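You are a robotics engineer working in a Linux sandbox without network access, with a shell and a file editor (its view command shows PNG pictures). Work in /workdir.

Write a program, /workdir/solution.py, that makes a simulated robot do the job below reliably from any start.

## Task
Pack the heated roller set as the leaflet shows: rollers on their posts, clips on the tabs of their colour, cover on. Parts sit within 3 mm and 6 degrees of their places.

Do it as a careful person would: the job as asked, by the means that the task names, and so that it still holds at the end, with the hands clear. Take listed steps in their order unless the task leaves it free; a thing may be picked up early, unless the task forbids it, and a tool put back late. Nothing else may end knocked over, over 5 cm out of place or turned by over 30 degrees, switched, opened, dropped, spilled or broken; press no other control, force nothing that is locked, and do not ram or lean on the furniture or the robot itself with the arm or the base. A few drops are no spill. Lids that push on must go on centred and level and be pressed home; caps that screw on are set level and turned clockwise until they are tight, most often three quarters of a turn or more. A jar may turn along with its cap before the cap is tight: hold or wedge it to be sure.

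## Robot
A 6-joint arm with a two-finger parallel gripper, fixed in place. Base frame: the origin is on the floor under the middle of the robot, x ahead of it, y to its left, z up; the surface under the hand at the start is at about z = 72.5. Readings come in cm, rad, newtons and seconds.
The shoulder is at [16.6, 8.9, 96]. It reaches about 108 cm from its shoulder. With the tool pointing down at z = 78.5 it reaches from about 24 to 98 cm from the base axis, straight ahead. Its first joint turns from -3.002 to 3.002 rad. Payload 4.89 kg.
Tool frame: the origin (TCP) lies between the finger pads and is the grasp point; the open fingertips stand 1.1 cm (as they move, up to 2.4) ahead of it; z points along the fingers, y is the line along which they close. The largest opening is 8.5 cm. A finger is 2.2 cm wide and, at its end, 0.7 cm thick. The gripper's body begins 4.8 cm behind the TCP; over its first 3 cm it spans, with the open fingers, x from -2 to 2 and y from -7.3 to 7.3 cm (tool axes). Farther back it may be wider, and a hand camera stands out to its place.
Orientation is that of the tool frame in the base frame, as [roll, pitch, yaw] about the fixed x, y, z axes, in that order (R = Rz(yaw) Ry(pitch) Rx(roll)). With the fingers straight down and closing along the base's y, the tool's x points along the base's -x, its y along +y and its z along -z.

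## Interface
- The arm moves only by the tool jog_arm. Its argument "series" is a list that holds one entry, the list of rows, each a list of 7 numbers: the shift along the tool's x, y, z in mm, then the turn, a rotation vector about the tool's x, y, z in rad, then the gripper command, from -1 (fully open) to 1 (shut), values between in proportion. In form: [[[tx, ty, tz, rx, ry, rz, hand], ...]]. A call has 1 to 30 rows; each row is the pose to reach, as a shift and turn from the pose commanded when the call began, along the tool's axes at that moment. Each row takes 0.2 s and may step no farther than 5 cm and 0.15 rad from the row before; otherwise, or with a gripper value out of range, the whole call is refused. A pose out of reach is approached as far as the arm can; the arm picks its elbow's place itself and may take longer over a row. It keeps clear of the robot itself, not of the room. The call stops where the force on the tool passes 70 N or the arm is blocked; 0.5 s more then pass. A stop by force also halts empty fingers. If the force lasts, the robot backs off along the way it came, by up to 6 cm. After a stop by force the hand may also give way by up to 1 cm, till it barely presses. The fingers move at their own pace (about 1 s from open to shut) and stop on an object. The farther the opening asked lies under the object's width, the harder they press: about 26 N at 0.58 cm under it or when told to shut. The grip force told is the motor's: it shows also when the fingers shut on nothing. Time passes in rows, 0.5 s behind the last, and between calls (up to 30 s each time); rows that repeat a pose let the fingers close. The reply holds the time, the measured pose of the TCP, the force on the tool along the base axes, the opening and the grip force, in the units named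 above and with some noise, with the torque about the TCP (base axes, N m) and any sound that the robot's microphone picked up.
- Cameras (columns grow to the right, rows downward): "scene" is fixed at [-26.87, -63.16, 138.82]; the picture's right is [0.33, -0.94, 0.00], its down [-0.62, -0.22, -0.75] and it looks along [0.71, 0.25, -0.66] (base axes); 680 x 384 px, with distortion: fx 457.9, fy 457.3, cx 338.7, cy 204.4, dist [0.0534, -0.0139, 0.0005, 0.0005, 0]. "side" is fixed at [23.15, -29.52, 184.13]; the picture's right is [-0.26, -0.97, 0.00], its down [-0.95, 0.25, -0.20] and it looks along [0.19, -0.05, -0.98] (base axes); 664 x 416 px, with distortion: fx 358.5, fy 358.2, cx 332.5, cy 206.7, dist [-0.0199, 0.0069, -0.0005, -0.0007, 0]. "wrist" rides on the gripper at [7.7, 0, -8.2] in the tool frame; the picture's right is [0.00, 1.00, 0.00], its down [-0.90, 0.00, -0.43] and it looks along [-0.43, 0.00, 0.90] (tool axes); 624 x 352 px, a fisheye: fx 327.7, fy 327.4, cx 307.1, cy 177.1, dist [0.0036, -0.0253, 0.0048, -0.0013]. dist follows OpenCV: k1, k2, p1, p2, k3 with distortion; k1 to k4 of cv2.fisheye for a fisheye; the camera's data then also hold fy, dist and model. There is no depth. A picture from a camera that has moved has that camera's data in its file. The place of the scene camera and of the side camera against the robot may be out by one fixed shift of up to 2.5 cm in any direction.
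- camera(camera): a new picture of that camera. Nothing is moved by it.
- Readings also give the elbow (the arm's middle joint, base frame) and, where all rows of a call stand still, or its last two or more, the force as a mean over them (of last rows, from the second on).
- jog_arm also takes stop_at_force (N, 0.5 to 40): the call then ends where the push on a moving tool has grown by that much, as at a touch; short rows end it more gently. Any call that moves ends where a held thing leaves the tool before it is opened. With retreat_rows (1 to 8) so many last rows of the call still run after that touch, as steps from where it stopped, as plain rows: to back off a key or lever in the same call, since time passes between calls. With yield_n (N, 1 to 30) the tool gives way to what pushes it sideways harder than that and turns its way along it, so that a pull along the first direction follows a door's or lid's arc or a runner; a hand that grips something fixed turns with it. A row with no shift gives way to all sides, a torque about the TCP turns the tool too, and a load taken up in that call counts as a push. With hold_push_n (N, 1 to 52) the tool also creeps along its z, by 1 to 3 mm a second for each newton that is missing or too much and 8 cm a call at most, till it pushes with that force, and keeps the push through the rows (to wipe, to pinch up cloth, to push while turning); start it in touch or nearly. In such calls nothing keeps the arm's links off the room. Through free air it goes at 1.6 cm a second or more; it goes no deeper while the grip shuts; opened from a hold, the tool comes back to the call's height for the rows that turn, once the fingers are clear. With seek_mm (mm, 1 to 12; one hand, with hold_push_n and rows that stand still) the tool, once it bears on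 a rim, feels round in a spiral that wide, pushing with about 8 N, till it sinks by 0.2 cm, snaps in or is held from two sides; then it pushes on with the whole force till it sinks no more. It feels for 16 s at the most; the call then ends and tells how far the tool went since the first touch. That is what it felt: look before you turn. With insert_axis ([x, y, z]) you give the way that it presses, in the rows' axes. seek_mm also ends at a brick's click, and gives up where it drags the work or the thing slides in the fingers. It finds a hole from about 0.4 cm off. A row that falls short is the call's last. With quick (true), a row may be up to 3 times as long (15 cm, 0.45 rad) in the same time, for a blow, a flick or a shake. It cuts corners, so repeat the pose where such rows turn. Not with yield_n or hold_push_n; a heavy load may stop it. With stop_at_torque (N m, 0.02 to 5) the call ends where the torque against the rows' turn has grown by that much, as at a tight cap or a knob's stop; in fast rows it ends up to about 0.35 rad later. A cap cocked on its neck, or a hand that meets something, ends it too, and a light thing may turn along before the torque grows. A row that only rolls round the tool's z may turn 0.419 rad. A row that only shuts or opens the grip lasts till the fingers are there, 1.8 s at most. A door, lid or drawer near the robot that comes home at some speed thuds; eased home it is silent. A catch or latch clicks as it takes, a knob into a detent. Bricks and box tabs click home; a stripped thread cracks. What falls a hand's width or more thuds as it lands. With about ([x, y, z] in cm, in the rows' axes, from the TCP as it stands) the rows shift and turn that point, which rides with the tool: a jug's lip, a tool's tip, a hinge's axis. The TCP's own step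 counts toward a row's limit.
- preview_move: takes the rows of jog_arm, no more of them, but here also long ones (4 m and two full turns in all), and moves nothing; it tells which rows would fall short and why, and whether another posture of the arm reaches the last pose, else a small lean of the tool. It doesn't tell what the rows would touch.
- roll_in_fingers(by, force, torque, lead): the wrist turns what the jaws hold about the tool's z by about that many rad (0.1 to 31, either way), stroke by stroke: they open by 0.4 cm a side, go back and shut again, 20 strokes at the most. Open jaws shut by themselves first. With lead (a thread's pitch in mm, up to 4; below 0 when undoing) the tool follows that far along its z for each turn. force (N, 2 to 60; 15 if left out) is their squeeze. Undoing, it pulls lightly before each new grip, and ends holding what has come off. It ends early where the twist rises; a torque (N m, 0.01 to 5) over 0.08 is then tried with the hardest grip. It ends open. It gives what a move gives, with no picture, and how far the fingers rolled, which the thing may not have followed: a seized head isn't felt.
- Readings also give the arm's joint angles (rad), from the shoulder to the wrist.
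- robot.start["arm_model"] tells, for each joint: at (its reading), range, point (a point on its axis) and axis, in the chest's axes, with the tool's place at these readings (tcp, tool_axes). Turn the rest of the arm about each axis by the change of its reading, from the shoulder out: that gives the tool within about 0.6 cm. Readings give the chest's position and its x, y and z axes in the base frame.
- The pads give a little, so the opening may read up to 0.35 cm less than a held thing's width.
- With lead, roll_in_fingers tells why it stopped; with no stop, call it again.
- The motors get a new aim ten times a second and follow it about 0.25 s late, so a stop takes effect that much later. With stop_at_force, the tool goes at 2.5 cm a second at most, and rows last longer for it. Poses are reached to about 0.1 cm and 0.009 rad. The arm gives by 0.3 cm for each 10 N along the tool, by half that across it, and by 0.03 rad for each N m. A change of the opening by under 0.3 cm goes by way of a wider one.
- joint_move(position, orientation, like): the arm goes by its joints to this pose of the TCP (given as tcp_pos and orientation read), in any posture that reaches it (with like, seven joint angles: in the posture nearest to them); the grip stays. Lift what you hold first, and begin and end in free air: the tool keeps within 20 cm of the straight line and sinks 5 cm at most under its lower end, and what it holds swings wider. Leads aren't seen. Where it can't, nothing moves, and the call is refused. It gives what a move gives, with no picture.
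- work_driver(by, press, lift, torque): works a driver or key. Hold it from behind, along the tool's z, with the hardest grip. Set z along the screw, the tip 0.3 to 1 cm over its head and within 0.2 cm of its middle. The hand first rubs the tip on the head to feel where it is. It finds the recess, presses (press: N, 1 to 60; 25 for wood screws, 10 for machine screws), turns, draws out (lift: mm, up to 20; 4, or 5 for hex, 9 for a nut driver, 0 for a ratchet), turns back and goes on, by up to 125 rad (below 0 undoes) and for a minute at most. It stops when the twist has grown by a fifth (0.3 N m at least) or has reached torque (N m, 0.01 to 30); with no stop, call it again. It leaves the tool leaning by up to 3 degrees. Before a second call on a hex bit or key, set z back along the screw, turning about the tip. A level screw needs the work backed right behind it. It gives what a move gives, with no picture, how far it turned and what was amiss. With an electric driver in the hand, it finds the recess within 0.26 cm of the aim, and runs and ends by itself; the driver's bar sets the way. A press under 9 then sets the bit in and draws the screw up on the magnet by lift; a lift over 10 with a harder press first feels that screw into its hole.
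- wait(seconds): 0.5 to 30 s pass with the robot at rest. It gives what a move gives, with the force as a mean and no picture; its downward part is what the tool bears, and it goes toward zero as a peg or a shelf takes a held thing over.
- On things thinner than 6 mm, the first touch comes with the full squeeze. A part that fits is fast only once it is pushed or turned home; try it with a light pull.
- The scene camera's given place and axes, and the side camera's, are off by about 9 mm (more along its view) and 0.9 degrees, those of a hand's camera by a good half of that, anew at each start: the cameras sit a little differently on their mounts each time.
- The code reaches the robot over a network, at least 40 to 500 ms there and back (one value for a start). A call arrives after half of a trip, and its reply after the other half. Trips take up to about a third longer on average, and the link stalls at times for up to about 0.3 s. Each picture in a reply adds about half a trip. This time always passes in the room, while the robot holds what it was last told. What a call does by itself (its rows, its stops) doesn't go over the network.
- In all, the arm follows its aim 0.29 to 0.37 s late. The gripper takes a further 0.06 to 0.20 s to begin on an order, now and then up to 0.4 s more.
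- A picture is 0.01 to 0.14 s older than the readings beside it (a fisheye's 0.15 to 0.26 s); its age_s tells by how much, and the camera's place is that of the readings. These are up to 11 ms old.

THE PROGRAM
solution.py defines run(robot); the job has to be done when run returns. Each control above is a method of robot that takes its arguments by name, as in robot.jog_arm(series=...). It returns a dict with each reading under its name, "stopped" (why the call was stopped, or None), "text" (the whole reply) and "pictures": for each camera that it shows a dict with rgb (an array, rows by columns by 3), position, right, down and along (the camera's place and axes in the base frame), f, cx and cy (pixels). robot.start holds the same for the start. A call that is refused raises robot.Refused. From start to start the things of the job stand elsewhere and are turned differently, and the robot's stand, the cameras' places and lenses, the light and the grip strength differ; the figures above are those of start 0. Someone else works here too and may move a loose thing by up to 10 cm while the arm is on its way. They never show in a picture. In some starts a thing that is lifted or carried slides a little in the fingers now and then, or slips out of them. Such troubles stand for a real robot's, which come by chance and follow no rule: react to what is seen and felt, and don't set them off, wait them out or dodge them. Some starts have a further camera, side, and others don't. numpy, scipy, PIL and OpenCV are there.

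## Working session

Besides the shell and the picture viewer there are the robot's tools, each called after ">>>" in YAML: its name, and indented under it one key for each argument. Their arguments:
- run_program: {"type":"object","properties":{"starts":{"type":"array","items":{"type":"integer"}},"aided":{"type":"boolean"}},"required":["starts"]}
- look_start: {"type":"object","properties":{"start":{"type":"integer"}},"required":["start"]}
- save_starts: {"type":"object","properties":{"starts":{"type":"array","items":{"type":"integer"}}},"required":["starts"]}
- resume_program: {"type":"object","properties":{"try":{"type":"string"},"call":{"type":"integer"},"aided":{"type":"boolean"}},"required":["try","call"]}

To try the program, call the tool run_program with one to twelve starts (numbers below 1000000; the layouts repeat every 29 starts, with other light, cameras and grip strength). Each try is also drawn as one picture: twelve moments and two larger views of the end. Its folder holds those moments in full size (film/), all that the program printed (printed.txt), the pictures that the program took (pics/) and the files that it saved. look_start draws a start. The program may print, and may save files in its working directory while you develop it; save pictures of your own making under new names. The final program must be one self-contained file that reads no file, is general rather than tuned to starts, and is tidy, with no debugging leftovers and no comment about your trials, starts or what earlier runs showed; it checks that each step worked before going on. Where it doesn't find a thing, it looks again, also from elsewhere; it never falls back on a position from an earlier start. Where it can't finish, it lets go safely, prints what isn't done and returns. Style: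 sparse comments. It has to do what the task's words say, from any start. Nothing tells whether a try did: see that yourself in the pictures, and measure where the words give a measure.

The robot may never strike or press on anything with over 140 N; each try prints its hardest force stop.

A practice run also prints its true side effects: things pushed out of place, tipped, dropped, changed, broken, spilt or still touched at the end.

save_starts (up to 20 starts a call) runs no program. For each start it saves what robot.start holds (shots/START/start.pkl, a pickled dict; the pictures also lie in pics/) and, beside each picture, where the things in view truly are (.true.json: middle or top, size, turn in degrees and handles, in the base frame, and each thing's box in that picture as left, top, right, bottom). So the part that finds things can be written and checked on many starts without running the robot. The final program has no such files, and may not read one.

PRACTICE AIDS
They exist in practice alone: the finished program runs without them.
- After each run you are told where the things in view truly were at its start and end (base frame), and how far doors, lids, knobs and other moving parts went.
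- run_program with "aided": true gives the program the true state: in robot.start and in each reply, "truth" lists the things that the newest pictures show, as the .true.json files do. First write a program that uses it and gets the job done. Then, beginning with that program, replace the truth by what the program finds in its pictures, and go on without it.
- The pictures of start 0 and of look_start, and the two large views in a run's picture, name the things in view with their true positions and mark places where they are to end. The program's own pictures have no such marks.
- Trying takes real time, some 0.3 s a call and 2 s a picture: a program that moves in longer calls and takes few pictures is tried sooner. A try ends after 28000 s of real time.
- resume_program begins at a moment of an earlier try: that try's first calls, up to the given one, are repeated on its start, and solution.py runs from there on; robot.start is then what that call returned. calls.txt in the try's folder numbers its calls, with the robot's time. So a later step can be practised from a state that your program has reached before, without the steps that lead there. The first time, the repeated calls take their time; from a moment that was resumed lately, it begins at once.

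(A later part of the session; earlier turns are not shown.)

```bash
cd /workdir; sed -n 620,1130p solution.py
```

```text
        if centre is not None and all(np.linalg.norm(centre - other) > 1 for other in found):
            found.append(centre)
    return found


# ---------------------------------------------------------------- what is where

def calibrate(views, mount, table):
    """The camera's true mount and the table's height, from roller tops seen in several views."""
    for view in views:
        view.remount(mount)
    sightings = [(i, k, view.project(centre)) for i, view in enumerate(views) for k, colour in enumerate(COLOURS)
                 for centre in find_discs(view, colour, table + ROLLER_LENGTH)]
    if len(sightings) < 12:
        return mount, table, False
    shot, colour, pixels = map(np.array, zip(*sightings))
    tools = np.array([view.tool for view in views])[shot]
    directions = np.array([views[i].rays(pixel) @ views[i].R for i, pixel in zip(shot, pixels)])

    def mounted(x):
        return mount @ pose(x[:3], turn(x[3:6] / 40))

    def spots(x):
        cameras = tools @ mounted(x)
        rays = np.einsum("nij,nj->ni", cameras[:, :3, :3], directions)
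        reach = (table + x[6] + ROLLER_LENGTH - cameras[:, 2, 3]) / rays[:, 2]
        return cameras[:, :2, 3] + rays[:, :2] * reach[:, None], 0.01 + 0.0006 * reach / abs(rays[:, 2])

    x = np.zeros(7)
    for limit in (3.5, 2.5, 1.5, 0.8, 0.4):
        at, noise = spots(x)
        distance = cdist(at, at) + 99 * (colour[:, None] != colour)
        nearest = np.array([distance[:, shot == i].min(axis=1) for i in shot]).T
        mutual = (distance == nearest) & (distance == nearest.T) & (shot[:, None] < shot)
        a, b = np.nonzero(mutual & (distance < limit))
        spread = np.hypot(noise[a], noise[b])[:, None]

        def misses(x):
            at = spots(x)[0]
            return np.r_[((at[a] - at[b]) / spread).ravel(), x]

        x, left = minimise(misses, x, 4 * limit, rounds=12)
    return mounted(x), table + x[6], len(a) >= 20 and np.median(abs(left)) < 1


def resting_poses(thing, tumbled):
    """Ways that a thing can rest on a level: its axes, the height of its middle, and a bonus for the usual one."""
    ways = [(np.eye(3), thing.level, 1 if thing.kind == "roller" else 4, 180, 0.03)]
    if tumbled and thing.kind != "cover":
        ways.append((turn([0, np.pi / 2, 0]), thing.radius, 8, 360, 0.0))
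        ways.append((turn([np.pi, 0, 0]), thing.level, ways[0][2], 180, -0.03))
        if thing.kind == "clip":
            ways.append((turn([np.pi / 2, 0, 0]), thing.radius, 8, 360, 0.0))
    return [(yawed(k * span / count * DEG) @ R, height, bonus) for R, height, count, span, bonus in ways
            for k in range(count)]


class Seat:
    def __init__(self, kind, colour, x, y):
        self.kind, self.colour = kind, colour
        self.local = pose((x, y, LEDGE if kind == "cover" else DECK), yawed(np.pi / 2 * (kind == "clip")))
        self.depth = {"clip": TAB_TOP - DECK, "roller": POST_TOP - DECK, "cover": DECK - LEDGE}[kind]

    def peg(self, base):
        T = base @ self.local
        if self.kind == "clip":
            return Solid(T, (0.7, 0.4), 0, self.depth)
        return Solid(T, [POST_RADIUS[self.colour]] * 2, 0, self.depth, POST_RADIUS[self.colour])


class Bench:
    """The table and everything on it, kept up to date from each picture."""

    def __init__(self, base, outline, leaflet):
        self.base, self.outline, self.table = base, outline, base[2, 3]
        self.leaflet = Solid(leaflet @ pose((0, LEAFLET_DEPTH / 2, 0)), (LEAFLET_HALF + 0.3, LEAFLET_DEPTH / 2 + 0.2),
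                             0, LEAFLET_HEIGHT, slope=LEAFLET_SLOPE)
        self.seats = ([Seat("clip", c, TAB_X, y) for c in COLOURS for y in TAB_Y[c]]
                      + [Seat("roller", c, x, POST_Y[c]) for c in COLOURS for x in POST_X[::-1]]
                      + [Seat("cover", "pink", 0, 0)])
        self.things = [Thing(seat.kind, seat.colour) for seat in self.seats]
        self.held, self.failed = None, []
        sides = sorted(zip(outline, np.roll(outline, 1, axis=0)), key=lambda ends: np.linalg.norm(sum(ends)))
        self.walls = []
        for middle in ((a + b) / 2 for a, b in sides[1:]):
            out = unit(middle - outline.mean(axis=0))
            self.walls.append(Solid(pose((*(middle + 51 * out), 0), yawed(bearing(out))), (50, 150), 0, 250))

    def standing(self):
        return [thing for thing in self.things if thing.T is not None and thing is not self.held]

    def missing(self):
        return [thing for thing in self.things if thing.lost and thing is not self.held]

    def over_base(self, thing):
        plans = [cv2.convexHull(solid.corners()[:, :2].astype(np.float32)) for solid in (thing.solids()[0], self.body()[1])]
        return cv2.intersectConvexConvex(*plans)[0] > 0.1

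    def fallen(self, thing):
        """Whether a thing does anything but stand level on the table."""
        return thing.T[2, 2] < np.cos(1 * DEG) or abs(thing.T[2, 3] - self.table) > 0.3 or self.over_base(thing)

    def body(self):
        return [Solid(self.base, BODY_HALF, 0, LEDGE), Solid(self.base, DECK_HALF, LEDGE, DECK)]

    def free_seats(self, thing):
        taken = [other.seat for other in self.things if other is not thing]
        return [s for s in self.seats if (s.kind, s.colour) == (thing.kind, thing.colour) and s not in taken]

    def assign(self, thing, seat):
        thing.T, thing.seat, thing.lost = self.base @ seat.local, seat, False

    def solids(self, without=()):
        taken = [thing.seat for thing in self.things]
        pegs = [seat.peg(self.base) for seat in self.seats[:-1] if seat not in taken]
        loose = [solid for thing in self.standing() if thing not in without for solid in thing.solids()]
        return self.body() + [self.leaflet] + self.walls + pegs + loose

    def move_base(self, base):
        for thing in self.standing():
            if thing.seat:
                thing.T = base @ inverse(self.base) @ thing.T
        self.base = base

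    def tabs(self, colour):
        return [seat.peg(self.base) for seat in self.seats if seat.kind == "clip" and seat.colour == colour]

    def coloured(self, colour, without=None):
        """Known solids that show this colour."""
        return self.tabs(colour) + [thing.solids()[-1] for thing in self.standing()
                                    if thing.colour == colour and thing is not without and not thing.lost]

    def patch(self, view, thing, middle, radius=None):
        """A patch round middle, without what may hide the thing there or be mistaken for it."""
        size = {"clip": 2.2, "roller": 3.6, "cover": 3.3}[thing.kind]
        line = sight(middle, view.p)[1:]
        others = [other.solids()[-1] for other in self.standing() if other is not thing and not other.lost]
        fixed = [seat.peg(self.base) for seat in self.seats[:-1]] + [self.leaflet] + self.body()
        hiding = [solid for solid in others + fixed if middle[2] < solid.top
                  and solid.gap(line).min() < min(size, solid.gap(middle))]
        return Patch(view, thing.colour, middle, radius or size + 0.8, [solid.corners() for solid in hiding],
                     [solid.corners() for solid in self.coloured(thing.colour, thing) if solid.gap(middle) > 0])

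    def supports(self, view, pixel, thing, height, tumbled):
        """The points that the pixel may show, that far over the table, the deck, the rollers or the cover."""
        cover, deck = self.things[-1], self.body()[1]
        lowest = view.on_level(pixel, self.table + height)

        def beside(solid, point):
            return solid.gap(np.r_[point[:2], solid.top - 0.1])

        if thing.kind == "cover":
            points = [view.on_level(pixel, self.table + height + lift) for lift in (3, 5, 7.5, DECK + ROLLER_LENGTH)]
            return [lowest] + [point for point in points if tumbled and beside(deck, point) < 14]
        raised = [deck] + (cover.solids()[:1] if cover in self.standing() else [])
        points = [view.on_level(pixel, solid.top + height) for solid in raised]
        points = [point for point, solid in zip(points, raised) if beside(solid, point) < 0]
        return points if points and beside(deck, lowest) < 0 else [lowest] + points

    def identify(self, thing, views, pixel, tumbled):
        """Resting poses that explain what the first view shows at the pixel, the best first, with their scores."""
        fits, ways = [], resting_poses(thing, tumbled)
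        for height in {way[1] for way in ways}:
            for middle in self.supports(views[0], pixel, thing, height, tumbled):
                patches = [self.patch(view, thing, middle, 4.6) for view in views]
                for R, _, bonus in (way for way in ways if way[1] == height):
                    score, T = fit_outline(thing, patches, pose(middle - R[:, 2] * thing.level, R), (0, 1, 5))
                    fits.append((score + bonus, T))
        return sorted(fits, key=lambda fit: -fit[0])

    def wanted(self, colour, kind=None):
        return [thing for thing in self.missing() if thing.colour == colour and kind in (None, thing.kind)]

    def found(self, colour, kind, T, view):
        thing = min(self.wanted(colour, kind), key=lambda t: 999 if t.T is None else apart(t.T, T))
        thing.T, thing.lost, thing.seat = T, False, None
        thing.range = np.linalg.norm(thing.middle - view.p)

    def vacant(self, point):
        """Whether an unknown thing can have its middle there."""
        taken = [self.leaflet] + self.body() + [thing.solids()[-1] for thing in self.standing() if not thing.lost]
        return inside(self.outline, point) > -1 and all(solid.gap(point) > 0.3 for solid in taken)

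    def discover_rollers(self, view, colour):
        for centre in find_discs(view, colour, self.table + ROLLER_LENGTH) if self.wanted(colour, "roller") else []:
            known = any(solid.gap(sight(centre, view.p)).min() < 0 for solid in self.coloured(colour))
            if self.wanted(colour, "roller") and self.vacant(centre - 3 * UP) and not known:
                self.found(colour, "roller", pose(centre - UP * ROLLER_LENGTH), view)

    def discover_blobs(self, view, colour, tumbled):
        tried = np.zeros_like(view.open)
        while self.wanted(colour):
            grow = 2 + int(120 / (view.p[2] - self.table))
            known = view.paint([solid.corners() for solid in self.coloured(colour) + [self.leaflet]], grow)
            unexplained = (view.colour[colour] > 0.6) & (known + tried == 0) & (view.open > 0)
            count, labels, stats, centres = cv2.connectedComponentsWithStats(unexplained.astype(np.uint8))
            points = view.on_level(centres, self.table + 1.7)
            ranges = np.linalg.norm(points - view.p, axis=1)
            areas = stats[:, cv2.CC_STAT_AREA] * (ranges / view.focal[0]) ** 2
            blobs = [k for k in range(1, count) if areas[k] > 1.2 and ranges[k] < 1.6 * (view.p[2] - self.table)
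                     and inside(self.outline, points[k]) > -6 and view.sees(points[k] + 2 * ring(8)).all()]
            if not blobs:
                return
            k = max(blobs, key=lambda k: areas[k])
            tried[labels == k] = 1
            trials = [Thing(kind, colour) for kind in ("clip", "roller", "cover") if self.wanted(colour, kind)]
            score, T, trial = max(((*self.identify(trial, [view], centres[k], tumbled)[0], trial) for trial in trials),
                                  key=lambda fit: fit[0])
            trial.T = T
            if trial.kind == "roller" and trial.upright and not trial.find_top(view):
                continue
            if score > (0.75 if tumbled else 0.86) and self.vacant(trial.middle):
                self.found(colour, trial.kind, trial.T, view)

    def showing(self, thing, view):
        """How much of a thing the picture could show, and how much of that has its colour."""
        patch = self.patch(view, thing, thing.middle)
        whole = patch.drawn(thing, thing.T)
        drawn = whole * patch.usable
        cover = self.things[-1]
        veiled = (thing is not cover and cover in self.standing()
                  and cover.solids()[0].gap(sight(thing.middle, view.p)[3:]).min() < 1.0)
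        share = drawn.sum() / whole.sum() * view.sees(thing.middle)[0] * (not veiled)
        return patch, share, drawn @ patch.seen / (drawn @ drawn + 1e-6)

    def confirm(self, thing, view):
        """Checks a thing against a picture that shows it, and follows it if it has shifted."""
        distance, before = np.linalg.norm(thing.middle - view.p), thing.T
        steepness = unit(view.p - thing.middle)[2]
        if steepness < 0.6 or not view.sees(thing.middle + 1.5 * ring(8)).any():
            return
        refit, has_disc = distance < 0.75 * thing.range, thing.kind == "roller" and thing.upright
        if has_disc and thing.find_top(view):
            if refit or apart(thing.T, before) > 0.3:
                thing.range = distance
            else:
                thing.T = before
            return
        patch, share, there = self.showing(thing, view)
        if share < 0.6:
            return
        if has_disc and steepness > 0.87 and view.sees(apply(thing.T, 1.8 * ring(8) + UP * ROLLER_LENGTH)).all():
            thing.lost = True
        elif refit or there < 0.7:
            score, T = fit_outline(thing, [patch], thing.T, (0, 1, 5))
            if score > 0.82:
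                thing.T, thing.range = T, distance
            thing.lost = score <= 0.82 and there < 0.5

    def refresh(self, *views, tumbled=True):
        for view in views:
            for thing in self.standing():
                if not thing.lost and not thing.seat:
                    self.confirm(thing, view)
            for colour in COLOURS:
                self.discover_rollers(view, colour)
        for view, colour in itertools.product(views, COLOURS):
            self.discover_blobs(view, colour, tumbled)

    def examine(self, thing, views):
        """Works out afresh, from close pictures, just how a thing rests. False if that takes more pictures."""
        if thing.kind == "roller" and thing.upright and thing.find_top(views[0]):
            return True
        views = (views + [view for view, middle in thing.views if np.linalg.norm(middle - thing.middle) < 0.6])[:4]
        pixel = views[0].project(thing.middle)

        def refit(start, freedoms, bonus):
            patches = [self.patch(view, thing, apply(start, UP * thing.level), 4.6) for view in views]
            score, T = fit_outline(thing, patches, start, freedoms)
            return score + bonus, T

        fits = self.identify(thing, views, pixel, False) if thing.upright else []
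        if thing.views and self.fallen(thing):
            fits.append(refit(thing.T, (0, 1, 5), 0.01))
        if max([score for score, _ in fits], default=0) < 0.96:
            fits += self.identify(thing, views, pixel, True)
        fits.sort(key=lambda fit: -fit[0])
        askew = thing.kind == "cover" and self.over_base(thing)
        if len(views) > 1 and (askew or fits[0][0] < 0.98):
            fits += [refit(T, range(6), 0.03 if askew else -0.02) for _, T in fits[:6]]
        rivals = [other.solids()[-1] for other in self.standing() if other is not thing and not other.lost]
        score, T = max(((score * all(rival.gap(apply(T, UP * thing.level)) > 0 for rival in rivals), T) for score, T in fits),
                       key=lambda fit: fit[0])
        habit, thing.T = thing.T[:3, 2], T
        thing.lost, thing.range = score < 0.85, np.linalg.norm(thing.middle - views[0].p)
        if thing.kind == "roller":
            thing.orient(views, habit)
        thing.views = [] if thing.lost else [(view, thing.middle) for view in views]
        return thing.lost or len(views) > 1 or score > 0.96 and not self.fallen(thing)

    def sits(self, thing, seat, view, slack=1.0):
        """Whether the picture shows the thing sitting squarely on that seat; None if it cannot tell."""
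        place, kept = self.base @ seat.local, thing.T
        thing.T = place
        patch, share, there = self.showing(thing, view)
        if thing.kind == "roller":
            shown, T = thing.find_top(view), thing.T
            absent = view.sees(apply(place, 1.8 * ring(8) + UP * ROLLER_LENGTH)).all()
        else:
            score, T = fit_outline(thing, [patch], place, (0, 1, 5))
            shown, absent = score > 0.85 and share > 0.5, score < 0.75 and share > 0.6
        thing.T, off = kept, inverse(place) @ T
        if not shown:
            return False if absent else None
        limit = 0.28 if thing.kind == "roller" else 0.24
        return bool(np.linalg.norm(off[:2, 3]) < limit * slack and abs(bearing(off[:, 0])) < 5.5 * DEG * slack)

    def shows_base(self, view):
        """Whether the picture bears out the base's place."""
        base, sides = fit_base(self.base, [view])
        return spans_corner(sides, 8) and self.base_shift(base) < 0.35

    def follow_base(self, view):
        """Follows the base if the picture shows it shifted. True if it shows it where it was."""
        base, sides = fit_base(self.base, [view])
        shifted_away = spans_corner(sides, 10) and self.base_shift(base) > 0.35
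        if shifted_away:
            self.move_base(base)
        return sides.sum() > 10 and not shifted_away

    def base_shift(self, base):
        corners = self.body()[1].corners()
        return np.linalg.norm(apply(base @ inverse(self.base), corners) - corners, axis=1).max()


# ---------------------------------------------------------------- the arm

class Chain:
    """The arm's kinematics, to tell beforehand what it reaches and where its wrist will be."""
    WRIST = 24.2  # behind the TCP
    LEAST_SWING = -1.84  # beyond this reading of the first joint the arm meets its own stand

    def __init__(self, start):
        model = start["arm_model"]
        real = np.linalg.norm(model["axis"], axis=1) > 0.5
        self.zero, self.limits = np.array(model["at"])[real], np.array(model["range"])[real]
        self.points = np.array(model["point"])[real] + start["chest position"]
        self.axes = unit(np.array(model["axis"])[real])
        self.tool = pose(np.add(model["tcp"], start["chest position"]), np.transpose(model["tool_axes"]))
        self.home = np.array(start["joint angles"])[real]
        self.start = self.forward(self.home)[0]

    def forward(self, joints):
        T, points, axes = np.eye(4), [], []
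        for axis, point, R in zip(self.axes, self.points, turn(self.axes * (joints - self.zero)[:, None])):
            points.append(apply(T, point))
            axes.append(T[:3, :3] @ axis)
            T = T @ pose(point - R @ point, R)
        return T @ self.tool, np.array(points), np.array(axes)

    def azimuth(self, p):
        """The way that the arm points when its wrist is over p."""
        reach = p[:2] - self.points[0, :2]
        return bearing(reach) - np.arcsin(min(13.4 / np.linalg.norm(reach), 1))

    def swing(self, T):
        return self.azimuth(apply(T, -self.WRIST * UP))

    def twist(self, T):
        """The tool's heading against the arm's swing, which the last joint limits."""
        return wrap(bearing(T[:, 1]) - np.pi / 2 - self.swing(T))

    def solve(self, T):
        """The places of the joints with the tool at T, or None if out of reach."""
        joints = self.home.copy()
        joints[0] += self.swing(T) - self.swing(self.start)
        joints[5] += self.twist(self.start) - self.twist(T)
        worst = np.inf
        for count in range(25):
            now, points, axes = self.forward(joints)
            miss = np.r_[T[:3, 3] - now[:3, 3], 30 * rotvec(T[:3, :3] @ now[:3, :3].T)]
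            if np.linalg.norm(miss) < 0.05:
                free = (joints > self.limits[:, 0] + 0.08) & (joints < self.limits[:, 1] - 0.08)
                clear = joints[0] > self.LEAST_SWING and 0.28 < joints[2] < 2.62 and abs(np.sin(joints[4])) > 0.3
                return points if free.all() and clear else None
            if count > 4 and np.linalg.norm(miss) > 0.8 * worst:
                return None
            worst = np.linalg.norm(miss)
            J = np.r_[np.cross(axes, now[:3, 3] - points).T, 30 * axes.T]
            step = np.linalg.solve(J.T @ J + 0.5 * np.eye(6), J.T @ miss)
            joints = joints + step * min(1, 0.4 / abs(step).max())
        return None

    def between(self, A, B, stride):
        """Poses from A (left out) to B, turning the way round that the last joint allows."""
        first, last = (bearing(T[:, 1]) for T in (A, B))
        yaw = self.twist(B) - self.twist(A) + self.swing(B) - self.swing(A)
        yaw += wrap(last - first - yaw)
        tilt = yawed(-first) @ A[:3, :3]
        change = rotvec(tilt.T @ yawed(-last) @ B[:3, :3])
        count = int(max(np.linalg.norm(B[:3, 3] - A[:3, 3]) / stride,
                        (abs(yaw) + np.linalg.norm(change)) / 0.13)) + 1
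        return [pose(A[:3, 3] + t * (B[:3, 3] - A[:3, 3]), yawed(first + t * yaw) @ tilt @ turn(t * change))
                for t in np.arange(1, count + 1) / count]


class Arm:
    """Moves the tool, keeping track of the commanded pose that jog_arm's rows refer to."""

    def __init__(self, robot):
        self.robot, self.reading = robot, robot.start
        self.chain = Chain(robot.start)
        self.aim, self.opening = self.tool, 8.5

    @property
    def tool(self):
        return pose(self.reading["tcp_pos"], Rotation.from_euler("xyz", self.reading["orientation"]).as_matrix())

    @property
    def width(self):
        return self.reading["gripper_width"]

    def jog(self, poses, **options):
        back = inverse(self.aim)
        hand = 1 - 2 * self.opening / 8.5
        rows = [[float(x) for x in (*(10 * (back @ T)[:3, 3]), *rotvec(back @ T), hand)] for T in poses]
        self.reading = self.robot.jog_arm(series=[rows], **options)
        return not self.reading["stopped"]

    def move(self, *goals, stride=4.0, **options):
        """Goes through the goals; False if it was stopped on the way."""
        path = [self.aim]
        for goal in goals:
            path += self.chain.between(path[-1], goal, stride)
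        path = path[1:]
        while path:
            turned = np.array([np.linalg.norm(rotvec(inverse(self.aim) @ T)) for T in path[:29]])
            count = np.argmax(turned > 2.6) or len(turned)
            part, path = path[:count], path[count:]
            done = self.jog(part if path else part + part[-1:], **options)
            miss = inverse(part[-1]) @ self.tool
            if not done or np.linalg.norm(miss[:3, 3]) > 1.0:
                self.aim = self.tool
                return False
            trust = 0.4 + 0.5 * ramp(np.linalg.norm(miss[:3, 3]), 0.25, 0.5)
            self.aim = part[-1] @ pose(trust * miss[:3, 3], turn(0.3 * rotvec(miss)))
        return True

    def grip(self, opening):
        self.opening = float(np.clip(opening, 0, 8.5))
        self.jog([self.aim])

    def seek(self, push, width):
        """Feels straight down for the hole under a held thing."""
        self.jog([self.aim] * 3, hold_push_n=push, seek_mm=width, insert_axis=[float(x) for x in -self.aim[2, :3]])
        self.aim = self.tool


# ---------------------------------------------------------------- planning

def skin(xs, ys, zs, step):
    grid = box(*(np.linspace(a, b, int(abs(b - a) / step) + 2) for a, b in (xs, ys, zs)))
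    return grid[((grid == grid[0]) | (grid == grid[-1])).any(axis=1)]


@functools.lru_cache(maxsize=None)
def hand_shape(opening, closed):
    """Balls that make up the hand, in the tool frame: x, y, z and radius."""
    fingers = finger_boxes(opening, closed)
    pads = finger_boxes(closed)[::4] if closed else []
    parts = [(skin(*b, 0.75), 0.0) for b in fingers[:2] + fingers[4:6] + pads]
    parts += [(skin(*b, 1.2), 0.15) for b in fingers[2:4] + fingers[6:]]
    parts += [(skin((-2, 2), (-4.5, 4.5), (-7.8, -4.8), 1.6), 0.3),
              (np.vstack([ring(14) * 3.9 - UP * z for z in (8.2, 10, 12, 14)]), 0.5),
              (skin((3.5, 10), (-1.8, 1.8), (-12, -6.6), 1.6), 0.5),
              (box([0], [0], (-17, -20, -23, -26)), 5.0)]
    return np.vstack([np.c_[points, np.full(len(points), radius)] for points, radius in parts])


def load_shape(thing, held, margin):
    solid = thing.solids(held)[0]
    x, y = solid.half
    points = apply(held, skin((-x, x), (-y, y), (0, solid.high), 1.2))
    return np.c_[points, np.full(len(points), margin)]


def lean_for(up):
    """The lean that the tool has when this direction of its own frame points up."""
    return np.arctan2(-up[0], -up[2])


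def plumb_axes(y):
    """Tool axes that close along y and point as nearly down as they can."""
    down = unit(y * y[2] - UP)
    return np.c_[np.cross(y, down), y, down]


Option = collections.namedtuple("Option", "cost tool opening closed seat", defaults=[None])

# Changes to a grasp that make room: what each costs, the shift in the tool frame, and the opening saved.
TIGHTER = sorted((1.5 * less + 4 * abs(x) + 1.5 * saved, (x, 0, -less), saved)
                 for less in (0, 0.4, 0.8, 1.2) for x in (0, 0.5, -0.5) for saved in (0, 0.7))


class Space:
    """Where the hand can go, with the things as they stand now."""
    AMPLE = 3.0

    def __init__(self, bench, chain, without=()):
        self.bench, self.chain = bench, chain
        self.solids = bench.solids(without)
        self.centres = np.array([solid.centre for solid in self.solids])
        self.radii = np.array([solid.radius for solid in self.solids])

    def room(self, points, radii):
        near = (cdist(self.centres, points) - radii).min(axis=1) - self.radii < self.AMPLE
        gaps = [(self.solids[i].gap(points) - radii).min() for i in np.flatnonzero(near)]
        low = (points[:, 2] - radii - self.bench.table).min()
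        return min(self.AMPLE, max(4 * low - 0.3, low / 2 - 0.3), *gaps)

    def hand_room(self, T, shape):
```

```bash
cd /workdir; sed -n 1130,1694p solution.py
```

```text
    def hand_room(self, T, shape):
        return self.room(apply(T, shape[:, :3]), shape[:, 3])

    def reaches(self, T):
        joints = self.chain.solve(T)
        if joints is None:
            return False
        corners = [*joints[2:5], apply(T, -self.chain.WRIST * UP)]
        links = np.vstack([np.linspace(a, b, 8) for a, b in zip(corners, corners[1:])])
        return self.room(links, 5.0) > 0.5 and self.room(np.array(corners[1:]), 6.7) > 0.5

    def best(self, options, rise, changes=((0, (0, 0, 0), 0),)):
        """The cheapest option with room for the hand, in reach there and that far above."""
        def with_setbacks(option):
            like = [apart(option.tool, T) < 2.5 and option.tool[:3, 2] @ T[:3, 2] > 0.97 for T in self.bench.failed]
            return option._replace(cost=option.cost + 8 * sum(like))

        best = None
        for option in sorted(map(with_setbacks, options), key=lambda option: option.cost):
            for extra, shift, saved in changes:
                if best and option.cost + extra >= best.cost:
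                    break
                tool, opening = option.tool @ pose(shift), option.opening - saved
                room = self.hand_room(tool, hand_shape(round(opening, 1), round(option.closed, 1)))
                cost = option.cost + extra + 5 * max(1.2 - room, 0) ** 2 + 0.3 * (self.AMPLE - room)
                if room > 0.1 and (best is None or cost < best.cost):
                    if not (self.reaches(shifted(tool, UP * rise)) and self.reaches(tool)):
                        break
                    best = option._replace(cost=cost, tool=tool, opening=opening)
                elif room < -1.2 and not extra:
                    break
        return best

    def route(self, A, B, shape, floor, loaded):
        """Corners of a way from A to B: up, across with nothing of the shape under the floor, and down."""
        low = max(floor - (apply(pose(R=T[:3, :3]), shape[:, :3])[:, 2] - shape[:, 3]).min() for T in (A, B))
        low = max(low, min(A[2, 3], B[2, 3]))
        middle = self.chain.between(A, B, 1.0)
        middle = middle[len(middle) // 2]
        inward = -unit(middle[:3, 3] * (1, 1, 0))
        ways = sorted(itertools.product((0, 1, 2, 3.5, 5, 7, 10, 14, 19, 25, 32), (0, 8, 16, 26)),
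                      key=lambda way: way[0] + way[1] / 4)
        for rise, detour in ways:
            corners = [A, shifted(middle, inward * detour), B] if detour else [A, B]
            if loaded and detour and inside(self.bench.outline, corners[1][:3, 3]) < 6:
                continue
            corners = [raised(T, low + rise) for T in corners]
            path = corners[:1] + [T for a, b in zip(corners, corners[1:]) for T in self.chain.between(a, b, 2.0)]
            if all(self.hand_room(T, shape) > 0.7 for T in path) and all(map(self.reaches, path[3:-1:3] + corners[-1:])):
                return [corners[0], *corners, corners[-1], B]
        return None

    def effort(self, T, now):
        twist = self.chain.twist(T)
        return 0.15 * abs(twist - self.chain.twist(now)) + 0.1 * twist ** 2

    def holds(self, thing):
        """Ways to take a thing: the closing axis, the width, the level along the thing, and the extra cost."""
        x, y, z = thing.T[:3, :3].T
        width, lying = 2 * thing.radius, abs(z[2]) < 0.55
        if thing.kind == "cover":
            return [(y, width, KNOB_LEVEL, 0), (x, 2 * KNOB_HALF[0], KNOB_LEVEL, 5)]
        ends = [(z, 2 * thing.level, thing.level, 6)] if lying else []
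        if thing.kind == "clip":
            level = 1.7 if lying or z[2] < 0 else GRIP_LEVEL["clip"]
            return [(axis, width, level, extra) for axis, extra in ((y, 0), (x, 7)) if abs(axis[2]) < 0.55] + ends
        upper = GRIP_LEVEL["roller"]
        lower = ROLLER_LENGTH - upper
        if lying:
            return [(unit(np.cross(UP, z)), width, level, upper - level) for level in (upper, thing.level, lower)] + ends
        sides = [unit(side - z * (side @ z)) for side in ring(36)[:18]]
        return [(side, width, upper if z[2] > 0 else lower, 9 * abs(side[2])) for side in sides if abs(side[2]) < 0.55]

    def grasps(self, thing, now):
        for (axis, width, level, extra), side in itertools.product(self.holds(thing), (1, -1)):
            contact, plumb = apply(thing.T, UP * level), plumb_axes(side * axis)
            steps = 5 if thing.kind == "cover" else 8
            for lean in np.arange(-steps, steps + 1) * 7 * DEG:
                R = plumb @ turn([0, -lean, 0])
                top = thing.T[:3, 2] @ R
                final = np.pi / 2 if abs(top[1]) > 0.7 else lean_for(top)
                cost = extra + 3 * abs(lean) + self.effort(pose(contact, R), now)
                cost += 3 * abs(final) if -50 * DEG < final < 49 * DEG else 12 + 2 * abs(final)
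                depth = 0.6 - 1.1 * abs(np.tan(lean)) if thing.kind == "cover" else 1.0
                yield Option(cost, pose(contact + R[:, 2] * (depth - fingertip(width)), R), width + 1.4, width)

    def seatings(self, thing, held, now, width):
        if abs(lean_for(held[:3, 2])) > 38 * DEG or abs(held[1, 1]) < 0.7 and thing.kind != "cover":
            return
        yaws = range(0, 360, 10 if thing.kind == "roller" else 180)
        for (rank, seat), yaw in itertools.product(enumerate(self.bench.free_seats(thing)), yaws):
            tool = self.bench.base @ seat.local @ pose(R=yawed(yaw * DEG)) @ inverse(held)
            yield Option(2 * rank + self.effort(tool, now), tool, width + 0.8, width, seat)

    def stagings(self, thing, held, now, width):
        """Ways to set a thing down on free table: upright, or else lying with its top end within easy reach."""
        x, y, z = held[:3, :3].T
        ups = [(z, thing.level, 0)] + [(up, thing.radius, 15) for up in (x, -x, y, -y) if thing.kind != "cover"]
        size = np.linalg.norm(thing.solids()[0].half) + 1
        spots = Plan(self.bench.base[:3, 3], self.bench.table + 1, 54, 3.0).points.reshape(-1, 3)
        free = np.min([solid.gap(spots) for solid in self.solids], axis=0) - size
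        edge = np.array([inside(self.bench.outline, spot) for spot in spots]) - size
        costs = (np.maximum(7 - free, 0) + 0.5 * np.maximum(12 - edge, 0) + 99 * (np.minimum(free, edge - 1) < 0.5)
                 + 0.2 * np.maximum(abs(np.linalg.norm(spots[:, :2], axis=1) - 64) - 10, 0)
                 + 20 * np.maximum([self.chain.LEAST_SWING + 0.45 - self.chain.azimuth(spot) for spot in spots], 0)
                 + 0.04 * np.linalg.norm(spots[:, :2] - now[:2, 3], axis=1))
        hand = hand_shape(round(width + 1.0, 1), round(width, 1))
        for (up, height, extra), heading in itertools.product(ups, np.arange(0, 360, 20) * DEG):
            if abs(up[1]) > 0.7 or abs(lean_for(up)) > 58 * DEG:
                continue
            R = tool_axes(heading, lean_for(up))
            offset = UP * (height - 1) - R @ apply(held, UP * thing.level)
            lift = max(-0.8 - offset[2] - (hand[:, :3] @ R[2] - hand[:, 3]).min(), 0)
            for k in np.argsort(costs)[:24]:
                tool = pose(spots[k] + offset + UP * lift, R)
                top_end = wrap(bearing(R @ z) - self.chain.azimuth(spots[k]))
                awkward = 6 * abs(abs(top_end) - 110 * DEG) if extra else 0
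                if costs[k] < 50 and lift < 1.2:
                    yield Option(costs[k] + extra + awkward + 8 * lift + self.effort(tool, now), tool, width + 1.0, width)


# ---------------------------------------------------------------- the job

class GiveUp(Exception):
    pass


class Job:
    # Where the camera looks down to see the whole table: x, y and heading in the base's frame.
    SURVEY = ((-14, -2, 0), (-40, -2, 0), (0, 12, 90), (14, -2, 180), (40, -2, 180))
    HIGH = 44.0
    SAG = 1.8  # room left round a carried thing, which may slide in the fingers
    TRIES = 12

    def __init__(self, robot):
        self.robot, self.arm = robot, Arm(robot)
        picture = robot.start["pictures"]["wrist"]
        axes = Rotation.from_matrix(np.transpose([picture[key] for key in ("right", "down", "along")])).as_matrix()
        self.mount = inverse(self.arm.tool) @ pose(picture["position"], axes)
        self.tint = self.bench = self.held = self.span = None

    def space(self, *without):
        return Space(self.bench, self.arm.chain, without)

    def shape(self, opening=0.0, margin=0.3):
        hand = hand_shape(round(max(self.arm.width, opening), 1), None)
        return np.vstack([hand, load_shape(self.bench.held, self.held, margin)]) if self.bench.held else hand

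    def look(self):
        picture = self.robot.camera(camera="wrist")["pictures"]["wrist"]
        if self.tint is None:
            self.tint = table_tint(picture["rgb"])
        return View(picture, self.arm.tool, self.arm.width, self.mount, self.tint)

    def travel(self, goal, opening=0.0):
        """Goes over everything to a pose in free air, and sets an empty hand's opening on the way."""
        arm, loaded = self.arm, self.bench.held is not None
        opening = 0.0 if loaded else opening or arm.opening
        space, floor = self.space(), self.bench.table + KNOB_LEVEL + KNOB_HALF[2] + 0.7
        corners = loaded and space.route(arm.aim, goal, self.shape(margin=self.SAG), floor, loaded)
        corners = corners or space.route(arm.aim, goal, self.shape(opening), floor, loaded)
        if corners is None:
            return False
        if abs(opening - arm.opening) > 0.05:
            if corners[0][2, 3] > arm.aim[2, 3] + 1 and not arm.move(corners[0]):
                return False
            arm.opening = opening
        arrived = arm.move(*corners)
        if not arrived and not arm.reading["stopped"]:
            arm.move(raised(arm.aim, corners[0][2, 3]), corners[0])
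        return arrived

    def look_at(self, point, height, heading, lean=-25 * DEG):
        """A picture with the point in its middle, from as near to that way as the arm can; or None."""
        out = unit(point * (1, 1, 0))
        for tilt, swing, rise in sorted(itertools.product((0, 10, 20, 30, 40), (0, 25, -25, 50, -50), (0, 8, 16)),
                                        key=lambda way: way[0] + abs(way[1]) / 4 + way[2]):
            R = turn(np.cross(out, UP) * tilt * DEG) @ tool_axes(heading + swing * DEG, lean)
            along = R @ self.mount[:3, 2]
            if along[2] > -0.7:
                continue
            tool = pose(point + along * (height + rise) / along[2] - R @ self.mount[:3, 3], R)
            if self.bench is None:
                if self.arm.chain.solve(tool) is not None:
                    return self.look() if self.arm.move(tool) else None
                continue
            space = self.space()
            if space.hand_room(tool, self.shape(8.5)) > 2 and space.reaches(tool) and self.travel(tool, 8.5):
                return self.look()
        return None

    # ------------------------------------------------------------ finding things

    def locate_base(self, near, least=1):
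        views = []
        for swing in (0, 10, -10, 25, -25, 42, -42):
            spot = yawed(swing * DEG) @ near
            views += filter(None, [self.look_at(spot, self.HIGH, bearing(spot))])
            base = find_base(views, spot, near[2]) if len(views) >= least else None
            if base is not None:
                break
        return base, views

    def survey(self):
        arm, scene = self.arm, self.robot.start["pictures"]["scene"]
        eye, along = np.array(scene["position"]), np.array(scene["along"])
        near = eye + along * (TABLE_GUESS - eye[2]) / along[2]
        near[:2] = unit(near[:2]) * np.clip(np.linalg.norm(near[:2]), 60, 72)
        arm.move(raised(arm.aim, TABLE_GUESS + self.HIGH - 10))
        base, views = self.locate_base(near)
        if base is None:
            raise GiveUp("the base was not found")
        for x, y, heading in self.SURVEY:
            views += filter(None, [self.look_at(apply(base, (x, y, 0)), self.HIGH, bearing(base[:, 0]) + heading * DEG)])
        self.settle(views, base)
        for colour, view in itertools.product(COLOURS, views):
            self.bench.discover_rollers(view, colour)
        tops = np.array([apply(thing.T, UP * ROLLER_LENGTH) for thing in self.bench.standing()]).reshape(-1, 3)
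        crowding = (cdist(tops, tops) < 14).sum(axis=1) - 0.3 * np.maximum(np.linalg.norm(tops[:, :2], axis=1) - 72, 0)
        for top in tops[np.argsort(-crowding)][:3]:
            for twist in (-120, 0, 120):
                views += filter(None, [self.look_at(top, 19, arm.chain.azimuth(top) + twist * DEG, 5 * DEG)])
            if self.settle(views, self.bench.base):
                break
        self.bench.refresh(*views, tumbled=False)

    def settle(self, views, base):
        """Calibrates the camera on the views and lays out the bench anew. True if they agree well."""
        self.mount, table, good = calibrate(views, self.mount, base[2, 3])
        for view in views:
            view.remount(self.mount)
        found = find_base(views, base[:3, 3], table)
        base, sides = fit_base(pose((*base[:2, 3], table), base[:3, :3]) if found is None else found, views)
        outline = find_table(views, base)
        leaflet = find_leaflet(views, base, outline)
        self.bench = Bench(base, outline, pose((0, 0, -100)) if leaflet is None else leaflet)
        return good and min(sides) >= 20

    def recheck_base(self):
        """Looks down on the base, and follows it if it is not where it was."""
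        bench = self.bench
        views = [self.look_at(apply(bench.base, (x, 0, 0)), self.HIGH, bearing(bench.base[:, 1])) for x in (8, -8)]
        views = [view for view in views if view]
        base, sides = fit_base(bench.base, views) if views else (None, [0] * 4)
        if sorted(sides)[1] < 20:
            base = self.locate_base(bench.base[:3, 3], 3)[0]
            if base is None:
                return
            base = min(base, base @ pose(R=yawed(np.pi)), key=bench.base_shift)
        if bench.base_shift(base) > 0.25:
            bench.move_base(base)

    def sought(self):
        return [thing for thing in self.bench.missing() if thing.searches < 2]

    def search(self):
        """Looks for what is missing: round where it was last, then all over the table."""
        bench = self.bench
        last = [np.r_[thing.middle[:2], bench.table] for thing in self.sought() if thing.T is not None]
        looks = [(spot, 30, twist) for twist in (0, 100) for spot in last]
        looks += [(apply(bench.base, (x, y, 0)), 34, twist) for twist in (0, 110)
                  for y in (-8, 14, 30) for x in (0, 26, -26, 50, -50)]
        for spot, height, twist in looks:
            if not self.sought():
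                return
            view = self.look_at(spot, height + 10 * bench.things[-1].lost, self.arm.chain.azimuth(spot) + twist * DEG)
            if view:
                bench.refresh(view)
        if self.sought():
            self.audit()
        for thing in bench.missing():
            thing.searches += 1

    def inspect(self, thing):
        """Looks at a thing from several sides."""
        azimuth = self.arm.chain.azimuth(thing.middle)
        twists = sorted(wrap(bearing(thing.T[:, 2]) + np.arange(4) * np.pi / 2 - azimuth), key=abs)[:3]
        views = [self.look_at(thing.middle, 19, azimuth + twist, 5 * DEG) for twist in sorted(twists)]
        views = [view for view in views if view][::-1]
        if views:
            self.bench.examine(thing, views)

    def sits_close(self, thing, seat, slack=1.0):
        middle = apply(self.bench.base @ seat.local, UP * thing.level)
        view = self.look_at(middle, 18, bearing(self.bench.base[:, 1]), (-10 if thing.kind == "roller" else -22) * DEG)
        return view and self.bench.sits(thing, seat, view, slack)

    # ------------------------------------------------------------ picking

    def plan_grasp(self, thing, *without):
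        space = self.space(thing, *without)
        return space.best(space.grasps(thing, self.arm.aim), 13, TIGHTER)

    def plan_seating(self, thing, *without):
        """How a thing held from straight above would go on its seat."""
        space, width = self.space(thing, *without), 2 * thing.radius
        held = pose(UP * (GRIP_LEVEL[thing.kind] + fingertip(width) - 1), turn([np.pi, 0, 0]))
        return space.best(space.seatings(thing, held, self.arm.aim, width), 9)

    def approach(self, thing):
        """Brings the open hand over a thing. Returns the grasp once a close picture bears it out."""
        arm, bench = self.arm, self.bench
        grasp = self.plan_grasp(thing)
        for _ in range(4):
            if grasp is None:
                return None
            tips = apply(grasp.tool, UP * fingertip(grasp.closed))[2]
            above = max(bench.table + ROLLER_LENGTH, thing.solids()[-1].top) + 2.2 - tips
            if not self.travel(shifted(grasp.tool, UP * above), grasp.opening):
                bench.failed.append(grasp.tool)
                return None
            view = self.look()
            bench.refresh(view)
            if not thing.lost and not bench.examine(thing, [view]):
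                self.inspect(thing)
            if thing.lost or self.sought():
                return None
            grasp = self.plan_grasp(thing)
            if grasp and alike(grasp.tool, arm.aim, 1.2, 0.2):
                return grasp
        return None

    def pick(self, thing):
        arm, bench = self.arm, self.bench
        grasp = self.approach(thing)
        if grasp is None:
            return False
        near = shifted(grasp.tool, -2.5 * plumb_axes(grasp.tool[:3, 1])[:, 2])
        hover = raised(near, arm.aim[2, 3])
        arm.opening, thing.views = grasp.opening, []
        unhindered = arm.move(hover, near, grasp.tool, stride=1.0, stop_at_force=5)
        miss = inverse(arm.tool) @ grasp.tool
        if np.linalg.norm(miss[:3, 3]) < (0.6 if unhindered else 0.4):
            arm.grip(0)
            if -0.35 < arm.width - grasp.closed < (0.8 if thing.kind == "cover" and bench.fallen(thing) else 0.25):
                held = inverse(grasp.tool) @ thing.T
                if thing.kind == "roller":
                    held = held @ pose(R=yawed(bearing(held[1]) - np.pi / 2 if abs(held[1, 2]) < 0.7 else bearing(held[2])))
                self.held = pose(miss[:3, 3] * (1, 0, 1), turn(rotvec(miss) * (0, 1, 0))) @ held
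                self.span, bench.held, thing.seat = grasp.closed, thing, None
                return True
            arm.grip(grasp.opening)
        bench.failed.append(grasp.tool)
        arm.move(raised(near, arm.aim[2, 3]), shifted(hover, 4 * UP))
        bench.refresh(self.look())
        cover = bench.things[-1]
        if not unhindered and cover in bench.standing() and cover.solids()[0].gap(thing.middle) < 20:
            bench.refresh(*filter(None, [self.look_at(cover.middle, 30, arm.chain.azimuth(cover.middle))]))
        return False

    def holding(self):
        bench = self.bench
        if bench.held and self.arm.width < self.span - 0.6:
            bench.held.T, bench.held.lost = self.arm.tool @ self.held, True
            bench.held = None
        return bench.held is not None

    # ------------------------------------------------------------ placing

    def clear_backdrop(self, hover):
        """A pose at or beside hover from which nothing of its colour shows behind the held thing."""
        thing, space, shape = self.bench.held, self.space(), self.shape()

        def clearance(T):
            middle = apply(T @ self.held, UP * thing.level)
            line = sight(middle, 2 * middle - apply(T, self.mount[:3, 3]))
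            gaps = [solid.gap(line).min() for solid in self.bench.coloured(thing.colour, thing)]
            return min(2.0, *gaps) - 9 * (space.hand_room(T, shape) < 0.8)

        return max((hover @ pose((0, y, 0)) for y in (0, 3, -3)), key=clearance)

    def check_grip(self, view):
        """Follows the held thing if it has slid in the fingers. True if it has."""
        thing, tool = self.bench.held, view.tool
        expected = tool @ self.held
        patch = self.bench.patch(view, thing, apply(expected, UP * thing.level))

        def fit(freedoms, tilt, drop):
            start = shifted(tool @ pose(1.3 * UP, turn([0, tilt, 0])) @ pose(-1.3 * UP) @ self.held, -drop * UP)
            return fit_outline(thing, [patch], start, freedoms, plumb_axes(tool[:3, 1]), (3, 1, 1)[-len(freedoms):])

        def best(freedoms, tilts):
            return max((fit(freedoms, tilt, drop) for tilt in tilts for drop in (0, 1.0)), key=lambda f: f[0])

        def clearly_better(score, other):
            return score > 0.85 and 1 - score < (0.5 if thing.kind == "roller" else 0.35) * (1 - other)

        score, T = best([2], [0])
        if thing.kind != "cover" and score < 0.975:
            free = best([0, 2, 4], (0, 0.35, -0.35))
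            score, T = free if clearly_better(free[0], score) else (score, T)
        change, before = inverse(expected) @ T, match(thing, [patch], expected)
        slid = clearly_better(score, before) and (
            np.linalg.norm(change[:2, 3]) > 0.14 or abs(change[2, 3]) > 0.3 or np.linalg.norm(rotvec(change)) > 3 * DEG)
        if slid:
            self.held = inverse(tool) @ T
        return slid

    def lower(self, option, hover):
        """Lowers the held thing till it rests. True if that is at the depth where it should, allowing for a slide."""
        arm, goal, seat = self.arm, option.tool, option.seat
        arm.move(hover, shifted(goal, -0.45 * UP), stride=0.5, stop_at_force=9 if seat else 4)
        short = arm.tool[2, 3] - goal[2, 3]
        if seat and seat.kind != "clip" and 0.45 * seat.depth < short < seat.depth + 1.3 and self.holding():
            arm.seek(10, 4)
            short = arm.tool[2, 3] - goal[2, 3]
        if not self.holding() or short > (min(1.3, 0.55 * seat.depth) if seat else 1.3):
            return False
        aside = (goal - arm.tool)[:3, 3] * (1, 1, 0)
        if seat and seat.kind != "roller" and np.linalg.norm(aside) > 0.08:
            arm.move(shifted(arm.aim, aside))
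        return True

    def way_down(self, thing, due):
        """Where the held thing goes: on its seat if due, else on free table, else back where it came from."""
        space, now = self.space(), self.arm.aim
        seating = space.best(space.seatings(thing, self.held, now, self.span), 9) if due else None
        return (seating or space.best(space.stagings(thing, self.held, now, self.span), 9)
                or Option(0, thing.T @ inverse(self.held), self.span + 1.0, self.span))

    def place(self, thing, due):
        arm, bench = self.arm, self.bench
        misses = 0
        for _ in range(12):
            if not self.holding():
                break
            option = self.way_down(thing, due and misses < 2)
            tallest = ROLLER_LENGTH if not option.seat else POST_TOP if thing.kind == "clip" else DECK + ROLLER_LENGTH
            bottom = thing.solids(option.tool @ self.held)[0].corners()[:, 2].min()
            hover = shifted(option.tool, UP * max(bench.table + tallest + 2.2 - bottom, 3))
            ready = self.travel(self.clear_backdrop(hover) if option.seat else hover)
            if ready and (option.seat or misses):
                view = self.look()
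                ready = not option.seat or thing.kind == "cover" or bench.follow_base(view)
                if self.check_grip(view):
                    continue
            if ready and (self.lower(option, hover) or misses > 3 and self.holding()):
                self.release(thing, option)
            elif self.holding():
                misses += 1
                bench.failed.append(option.tool)
                if ready:
                    arm.move(hover)
        if self.holding():
            raise GiveUp(f"{thing} could not be put down")
        if due and misses > 1 and not thing.lost:
            self.audit()

    def release(self, thing, option):
        arm, bench = self.arm, self.bench
        arm.grip(option.opening)
        thing.T, thing.range, bench.held = option.tool @ self.held, np.inf, None
        above = shifted(arm.aim, UP * 6.5)
        overhead = shifted(above, 0.8 * (thing.middle - apply(above, self.mount[:3, 3])) * (1, 1, 0))
        if option.seat and thing.kind == "clip" and self.space().hand_room(overhead, self.shape()) > 1:
            arm.move(above, overhead)
        else:
            arm.move(above)
        view = self.look()
        if option.seat and thing.kind != "cover" and not bench.shows_base(view):
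            self.recheck_base()
        if option.seat and (bench.sits(thing, option.seat, view) or self.sits_close(thing, option.seat)):
            bench.assign(thing, option.seat)
        elif not option.seat and thing.upright and thing.T[2, 3] < bench.table + 1.5:
            thing.T = pose((*thing.T[:2, 3], bench.table), yawed(bearing(thing.T[:, 0])))
        bench.refresh(view)

    # ------------------------------------------------------------ the order of work

    def take_over(self, thing):
        """Has a closer look at a fallen thing, which may even have fallen into its place."""
        if self.bench.fallen(thing):
            self.inspect(thing)
        for seat in self.bench.free_seats(thing):
            if not thing.lost and apart(self.bench.base @ seat.local, thing.T) < 0.5 and self.sits_close(thing, seat):
                self.bench.assign(thing, seat)

    def blocker(self, thing, plan, spots):
        """A neighbour of the spots that has to be set aside before the plan can work, or None."""
        if plan(thing):
            return None
        gaps = {other: other.solids()[0].gap(np.array(spots)).min() for other in self.bench.standing()
                if other is not thing and not other.lost}
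        others = sorted((other for other in gaps if gaps[other] < 9), key=lambda other: gaps[other] + 9 * bool(other.seat))
        if not plan(thing, *others):
            return None
        others.sort(key=lambda other: plan(thing, other) is None)
        return next(filter(self.plan_grasp, others), None)

    def audit(self):
        """Checks which seats are taken. True if all parts sit on theirs."""
        bench = self.bench
        *parts, cover = bench.things
        if cover in bench.standing() and bench.over_base(cover):
            return False
        view = self.look_at(apply(bench.base, (3, -3, 0)), 33, bearing(bench.base[:, 1]))
        if not (view and bench.shows_base(view)):
            self.recheck_base()
        for part in parts:
            seat = part.seat
            if seat and not (view and bench.sits(part, seat, view, 1.4)) and self.sits_close(part, seat, 1.4) is False:
                part.seat = None
        for part in parts:
            if view and not part.seat and (part.lost or bench.over_base(part)):
                for seat in bench.free_seats(part):
                    if not part.seat and bench.sits(part, seat, view) and self.sits_close(part, seat):
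                        bench.assign(part, seat)
        return all(part.seat for part in parts)

    def choose(self):
        """The handiest thing of the leaflet's first unfinished step, or None if it has yet to be found."""
        todo = [thing for thing in self.bench.things if not thing.seat]
        step = [thing for thing in todo if thing.step == todo[0].step and thing.attempts < self.TRIES]
        known = [thing for thing in step if not thing.lost]
        if not known and not set(step) & set(self.sought()):
            raise GiveUp(f"{todo[0]} could not be {'found' if todo[0].lost else 'seated'}")

        def cost(thing):
            grasp = self.plan_grasp(thing)
            return 2 * thing.attempts + (grasp.cost if grasp else 50) - 60 * self.bench.over_base(thing)

        return min(known, key=cost, default=None)

    def pack(self):
        bench = self.bench
        while not all(thing.seat for thing in bench.things):
            self.search()
            thing = self.choose()
            if thing is None or thing.kind == "cover" and not bench.fallen(thing) and not self.audit():
                continue
            thing.attempts += 1
            self.take_over(thing)
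            if thing.seat or thing.lost:
                continue
            seats = [(bench.base @ seat.local)[:3, 3] for seat in bench.free_seats(thing)]
            other = self.blocker(thing, self.plan_grasp, [thing.middle]) or self.blocker(thing, self.plan_seating, seats)
            if self.pick(other or thing):
                self.place(other or thing, due=not other and not bench.fallen(thing))
            if thing.attempts % 4 == 0 and not thing.seat:
                self.audit()

    def withdraw(self):
        """Puts what is still in the hand back where it came from, and lifts the hand clear."""
        arm, bench = self.arm, self.bench
        if self.holding():
            home = bench.held.T @ inverse(self.held)
            if not self.travel(shifted(home, 8 * UP)):
                arm.move(shifted(arm.aim, 8 * UP), shifted(home, UP * (arm.aim[2, 3] + 8 - home[2, 3])), stop_at_force=9)
            arm.move(shifted(arm.aim, UP * (home[2, 3] - arm.aim[2, 3] - 0.4)), stride=0.5, stop_at_force=4)
            arm.grip(arm.width + 1.0)
        arm.move(raised(arm.aim, bench.table + 28))


def run(robot):
    job = Job(robot)
    try:
        job.survey()
        job.pack()
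    except (GiveUp, robot.Refused) as reason:
        print(f"Not done: {reason}.")
    if job.bench:
        job.withdraw()
        for thing in job.bench.things:
            if not thing.seat:
                print(f"Not done: {thing} is not in its place.")
```

```bash
cd /workdir/dev; cat sub.py; cat build.sh; awk 'length>120 {print FILENAME": "FNR": "$0}' ../src/*.py | grep -v "log(" | cut -c1-200; grep -n "there" ../src/e_bench.py
```

```text
def sub(p,a,b):
    p='/workdir/src/'+p; s=open(p).read(); assert s.count(a)==1,(p,a,s.count(a)); open(p,'w').write(s.replace(a,b))
def between(p,a,b,new):
    p='/workdir/src/'+p; s=open(p).read(); i=s.index(a); j=s.index(b,i) if b else len(s); open(p,'w').write(s[:i]+new+s[j:])
cd /workdir; cat src/*.py $1 dev/shim.py > solution.py; python -m pyflakes solution.py 2>/dev/null; python -c "import ast;ast.parse(open('solution.py').read())"
../src/c_base.py: 65:     base, sides = max((fit_base(rough @ pose(shift), views) for shift in box((0, 1.2, -1.2, 2.4, -2.4), (0, 1.2, -1.2), [0])),
../src/d_things.py: 37:     arch = [(side * (w - r + r * np.cos(a)), h - r + r * np.sin(a)) for side in (1, -1) for a in np.linspace(0, np.pi / 2, 4)]
../src/d_things.py: 150:     near = np.concatenate([patch.usable & (thing.outline(patch, T) < 0.4 * patch.SIDE / patch.radius) for patch in patches])
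../src/e_bench.py: 93:         plans = [cv2.convexHull(solid.corners()[:, :2].astype(np.float32)) for solid in (thing.solids()[0], self.body()[1])]
../src/e_bench.py: 282:         score, T = max(((score * all(rival.gap(apply(T, UP * thing.level)) > 0 for rival in rivals), T) for score, T in fits),
../src/g_plan.py: 113:             if all(self.hand_room(T, shape) > 0.7 for T in path) and all(map(self.reaches, path[3:-1:3] + corners[-1:])):
../src/g_plan.py: 134:             return [(unit(np.cross(UP, z)), width, level, upper - level) for level in (upper, thing.level, lower)] + ends
../src/g_plan.py: 183:                     yield Option(costs[k] + extra + awkward + 8 * lift + self.effort(tool, now), tool, width + 1.0, width)
../src/h_job.py: 97:             views += filter(None, [self.look_at(apply(base, (x, y, 0)), self.HIGH, bearing(base[:, 0]) + heading * DEG)])
../src/h_job.py: 230:                     held = held @ pose(R=yawed(bearing(held[1]) - np.pi / 2 if abs(held[1, 2]) < 0.7 else bearing(held[2])))
../src/h_job.py: 387:         others = sorted((other for other in gaps if gaps[other] < 9), key=lambda other: gaps[other] + 9 * bool(other.seat))
../src/h_job.py: 444:             other = self.blocker(thing, self.plan_grasp, [thing.middle]) or self.blocker(thing, self.plan_seating, seats)
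../src/h_job.py: 456:                 arm.move(shifted(arm.aim, 8 * UP), shifted(home, UP * (arm.aim[2, 3] + 8 - home[2, 3])), stop_at_force=9)
131:        """A patch round middle, without what may hide the thing there or be mistaken for it."""
178:        """Whether an unknown thing can have its middle there."""
238:        patch, share, there = self.showing(thing, view)
243:        elif refit or there < 0.7:
247:            thing.lost = score <= 0.82 and there < 0.5
248:        if thing.lost: log("lost", thing, thing.T[:3, 3], round(there, 2))
296:        patch, share, there = self.showing(thing, view)
```

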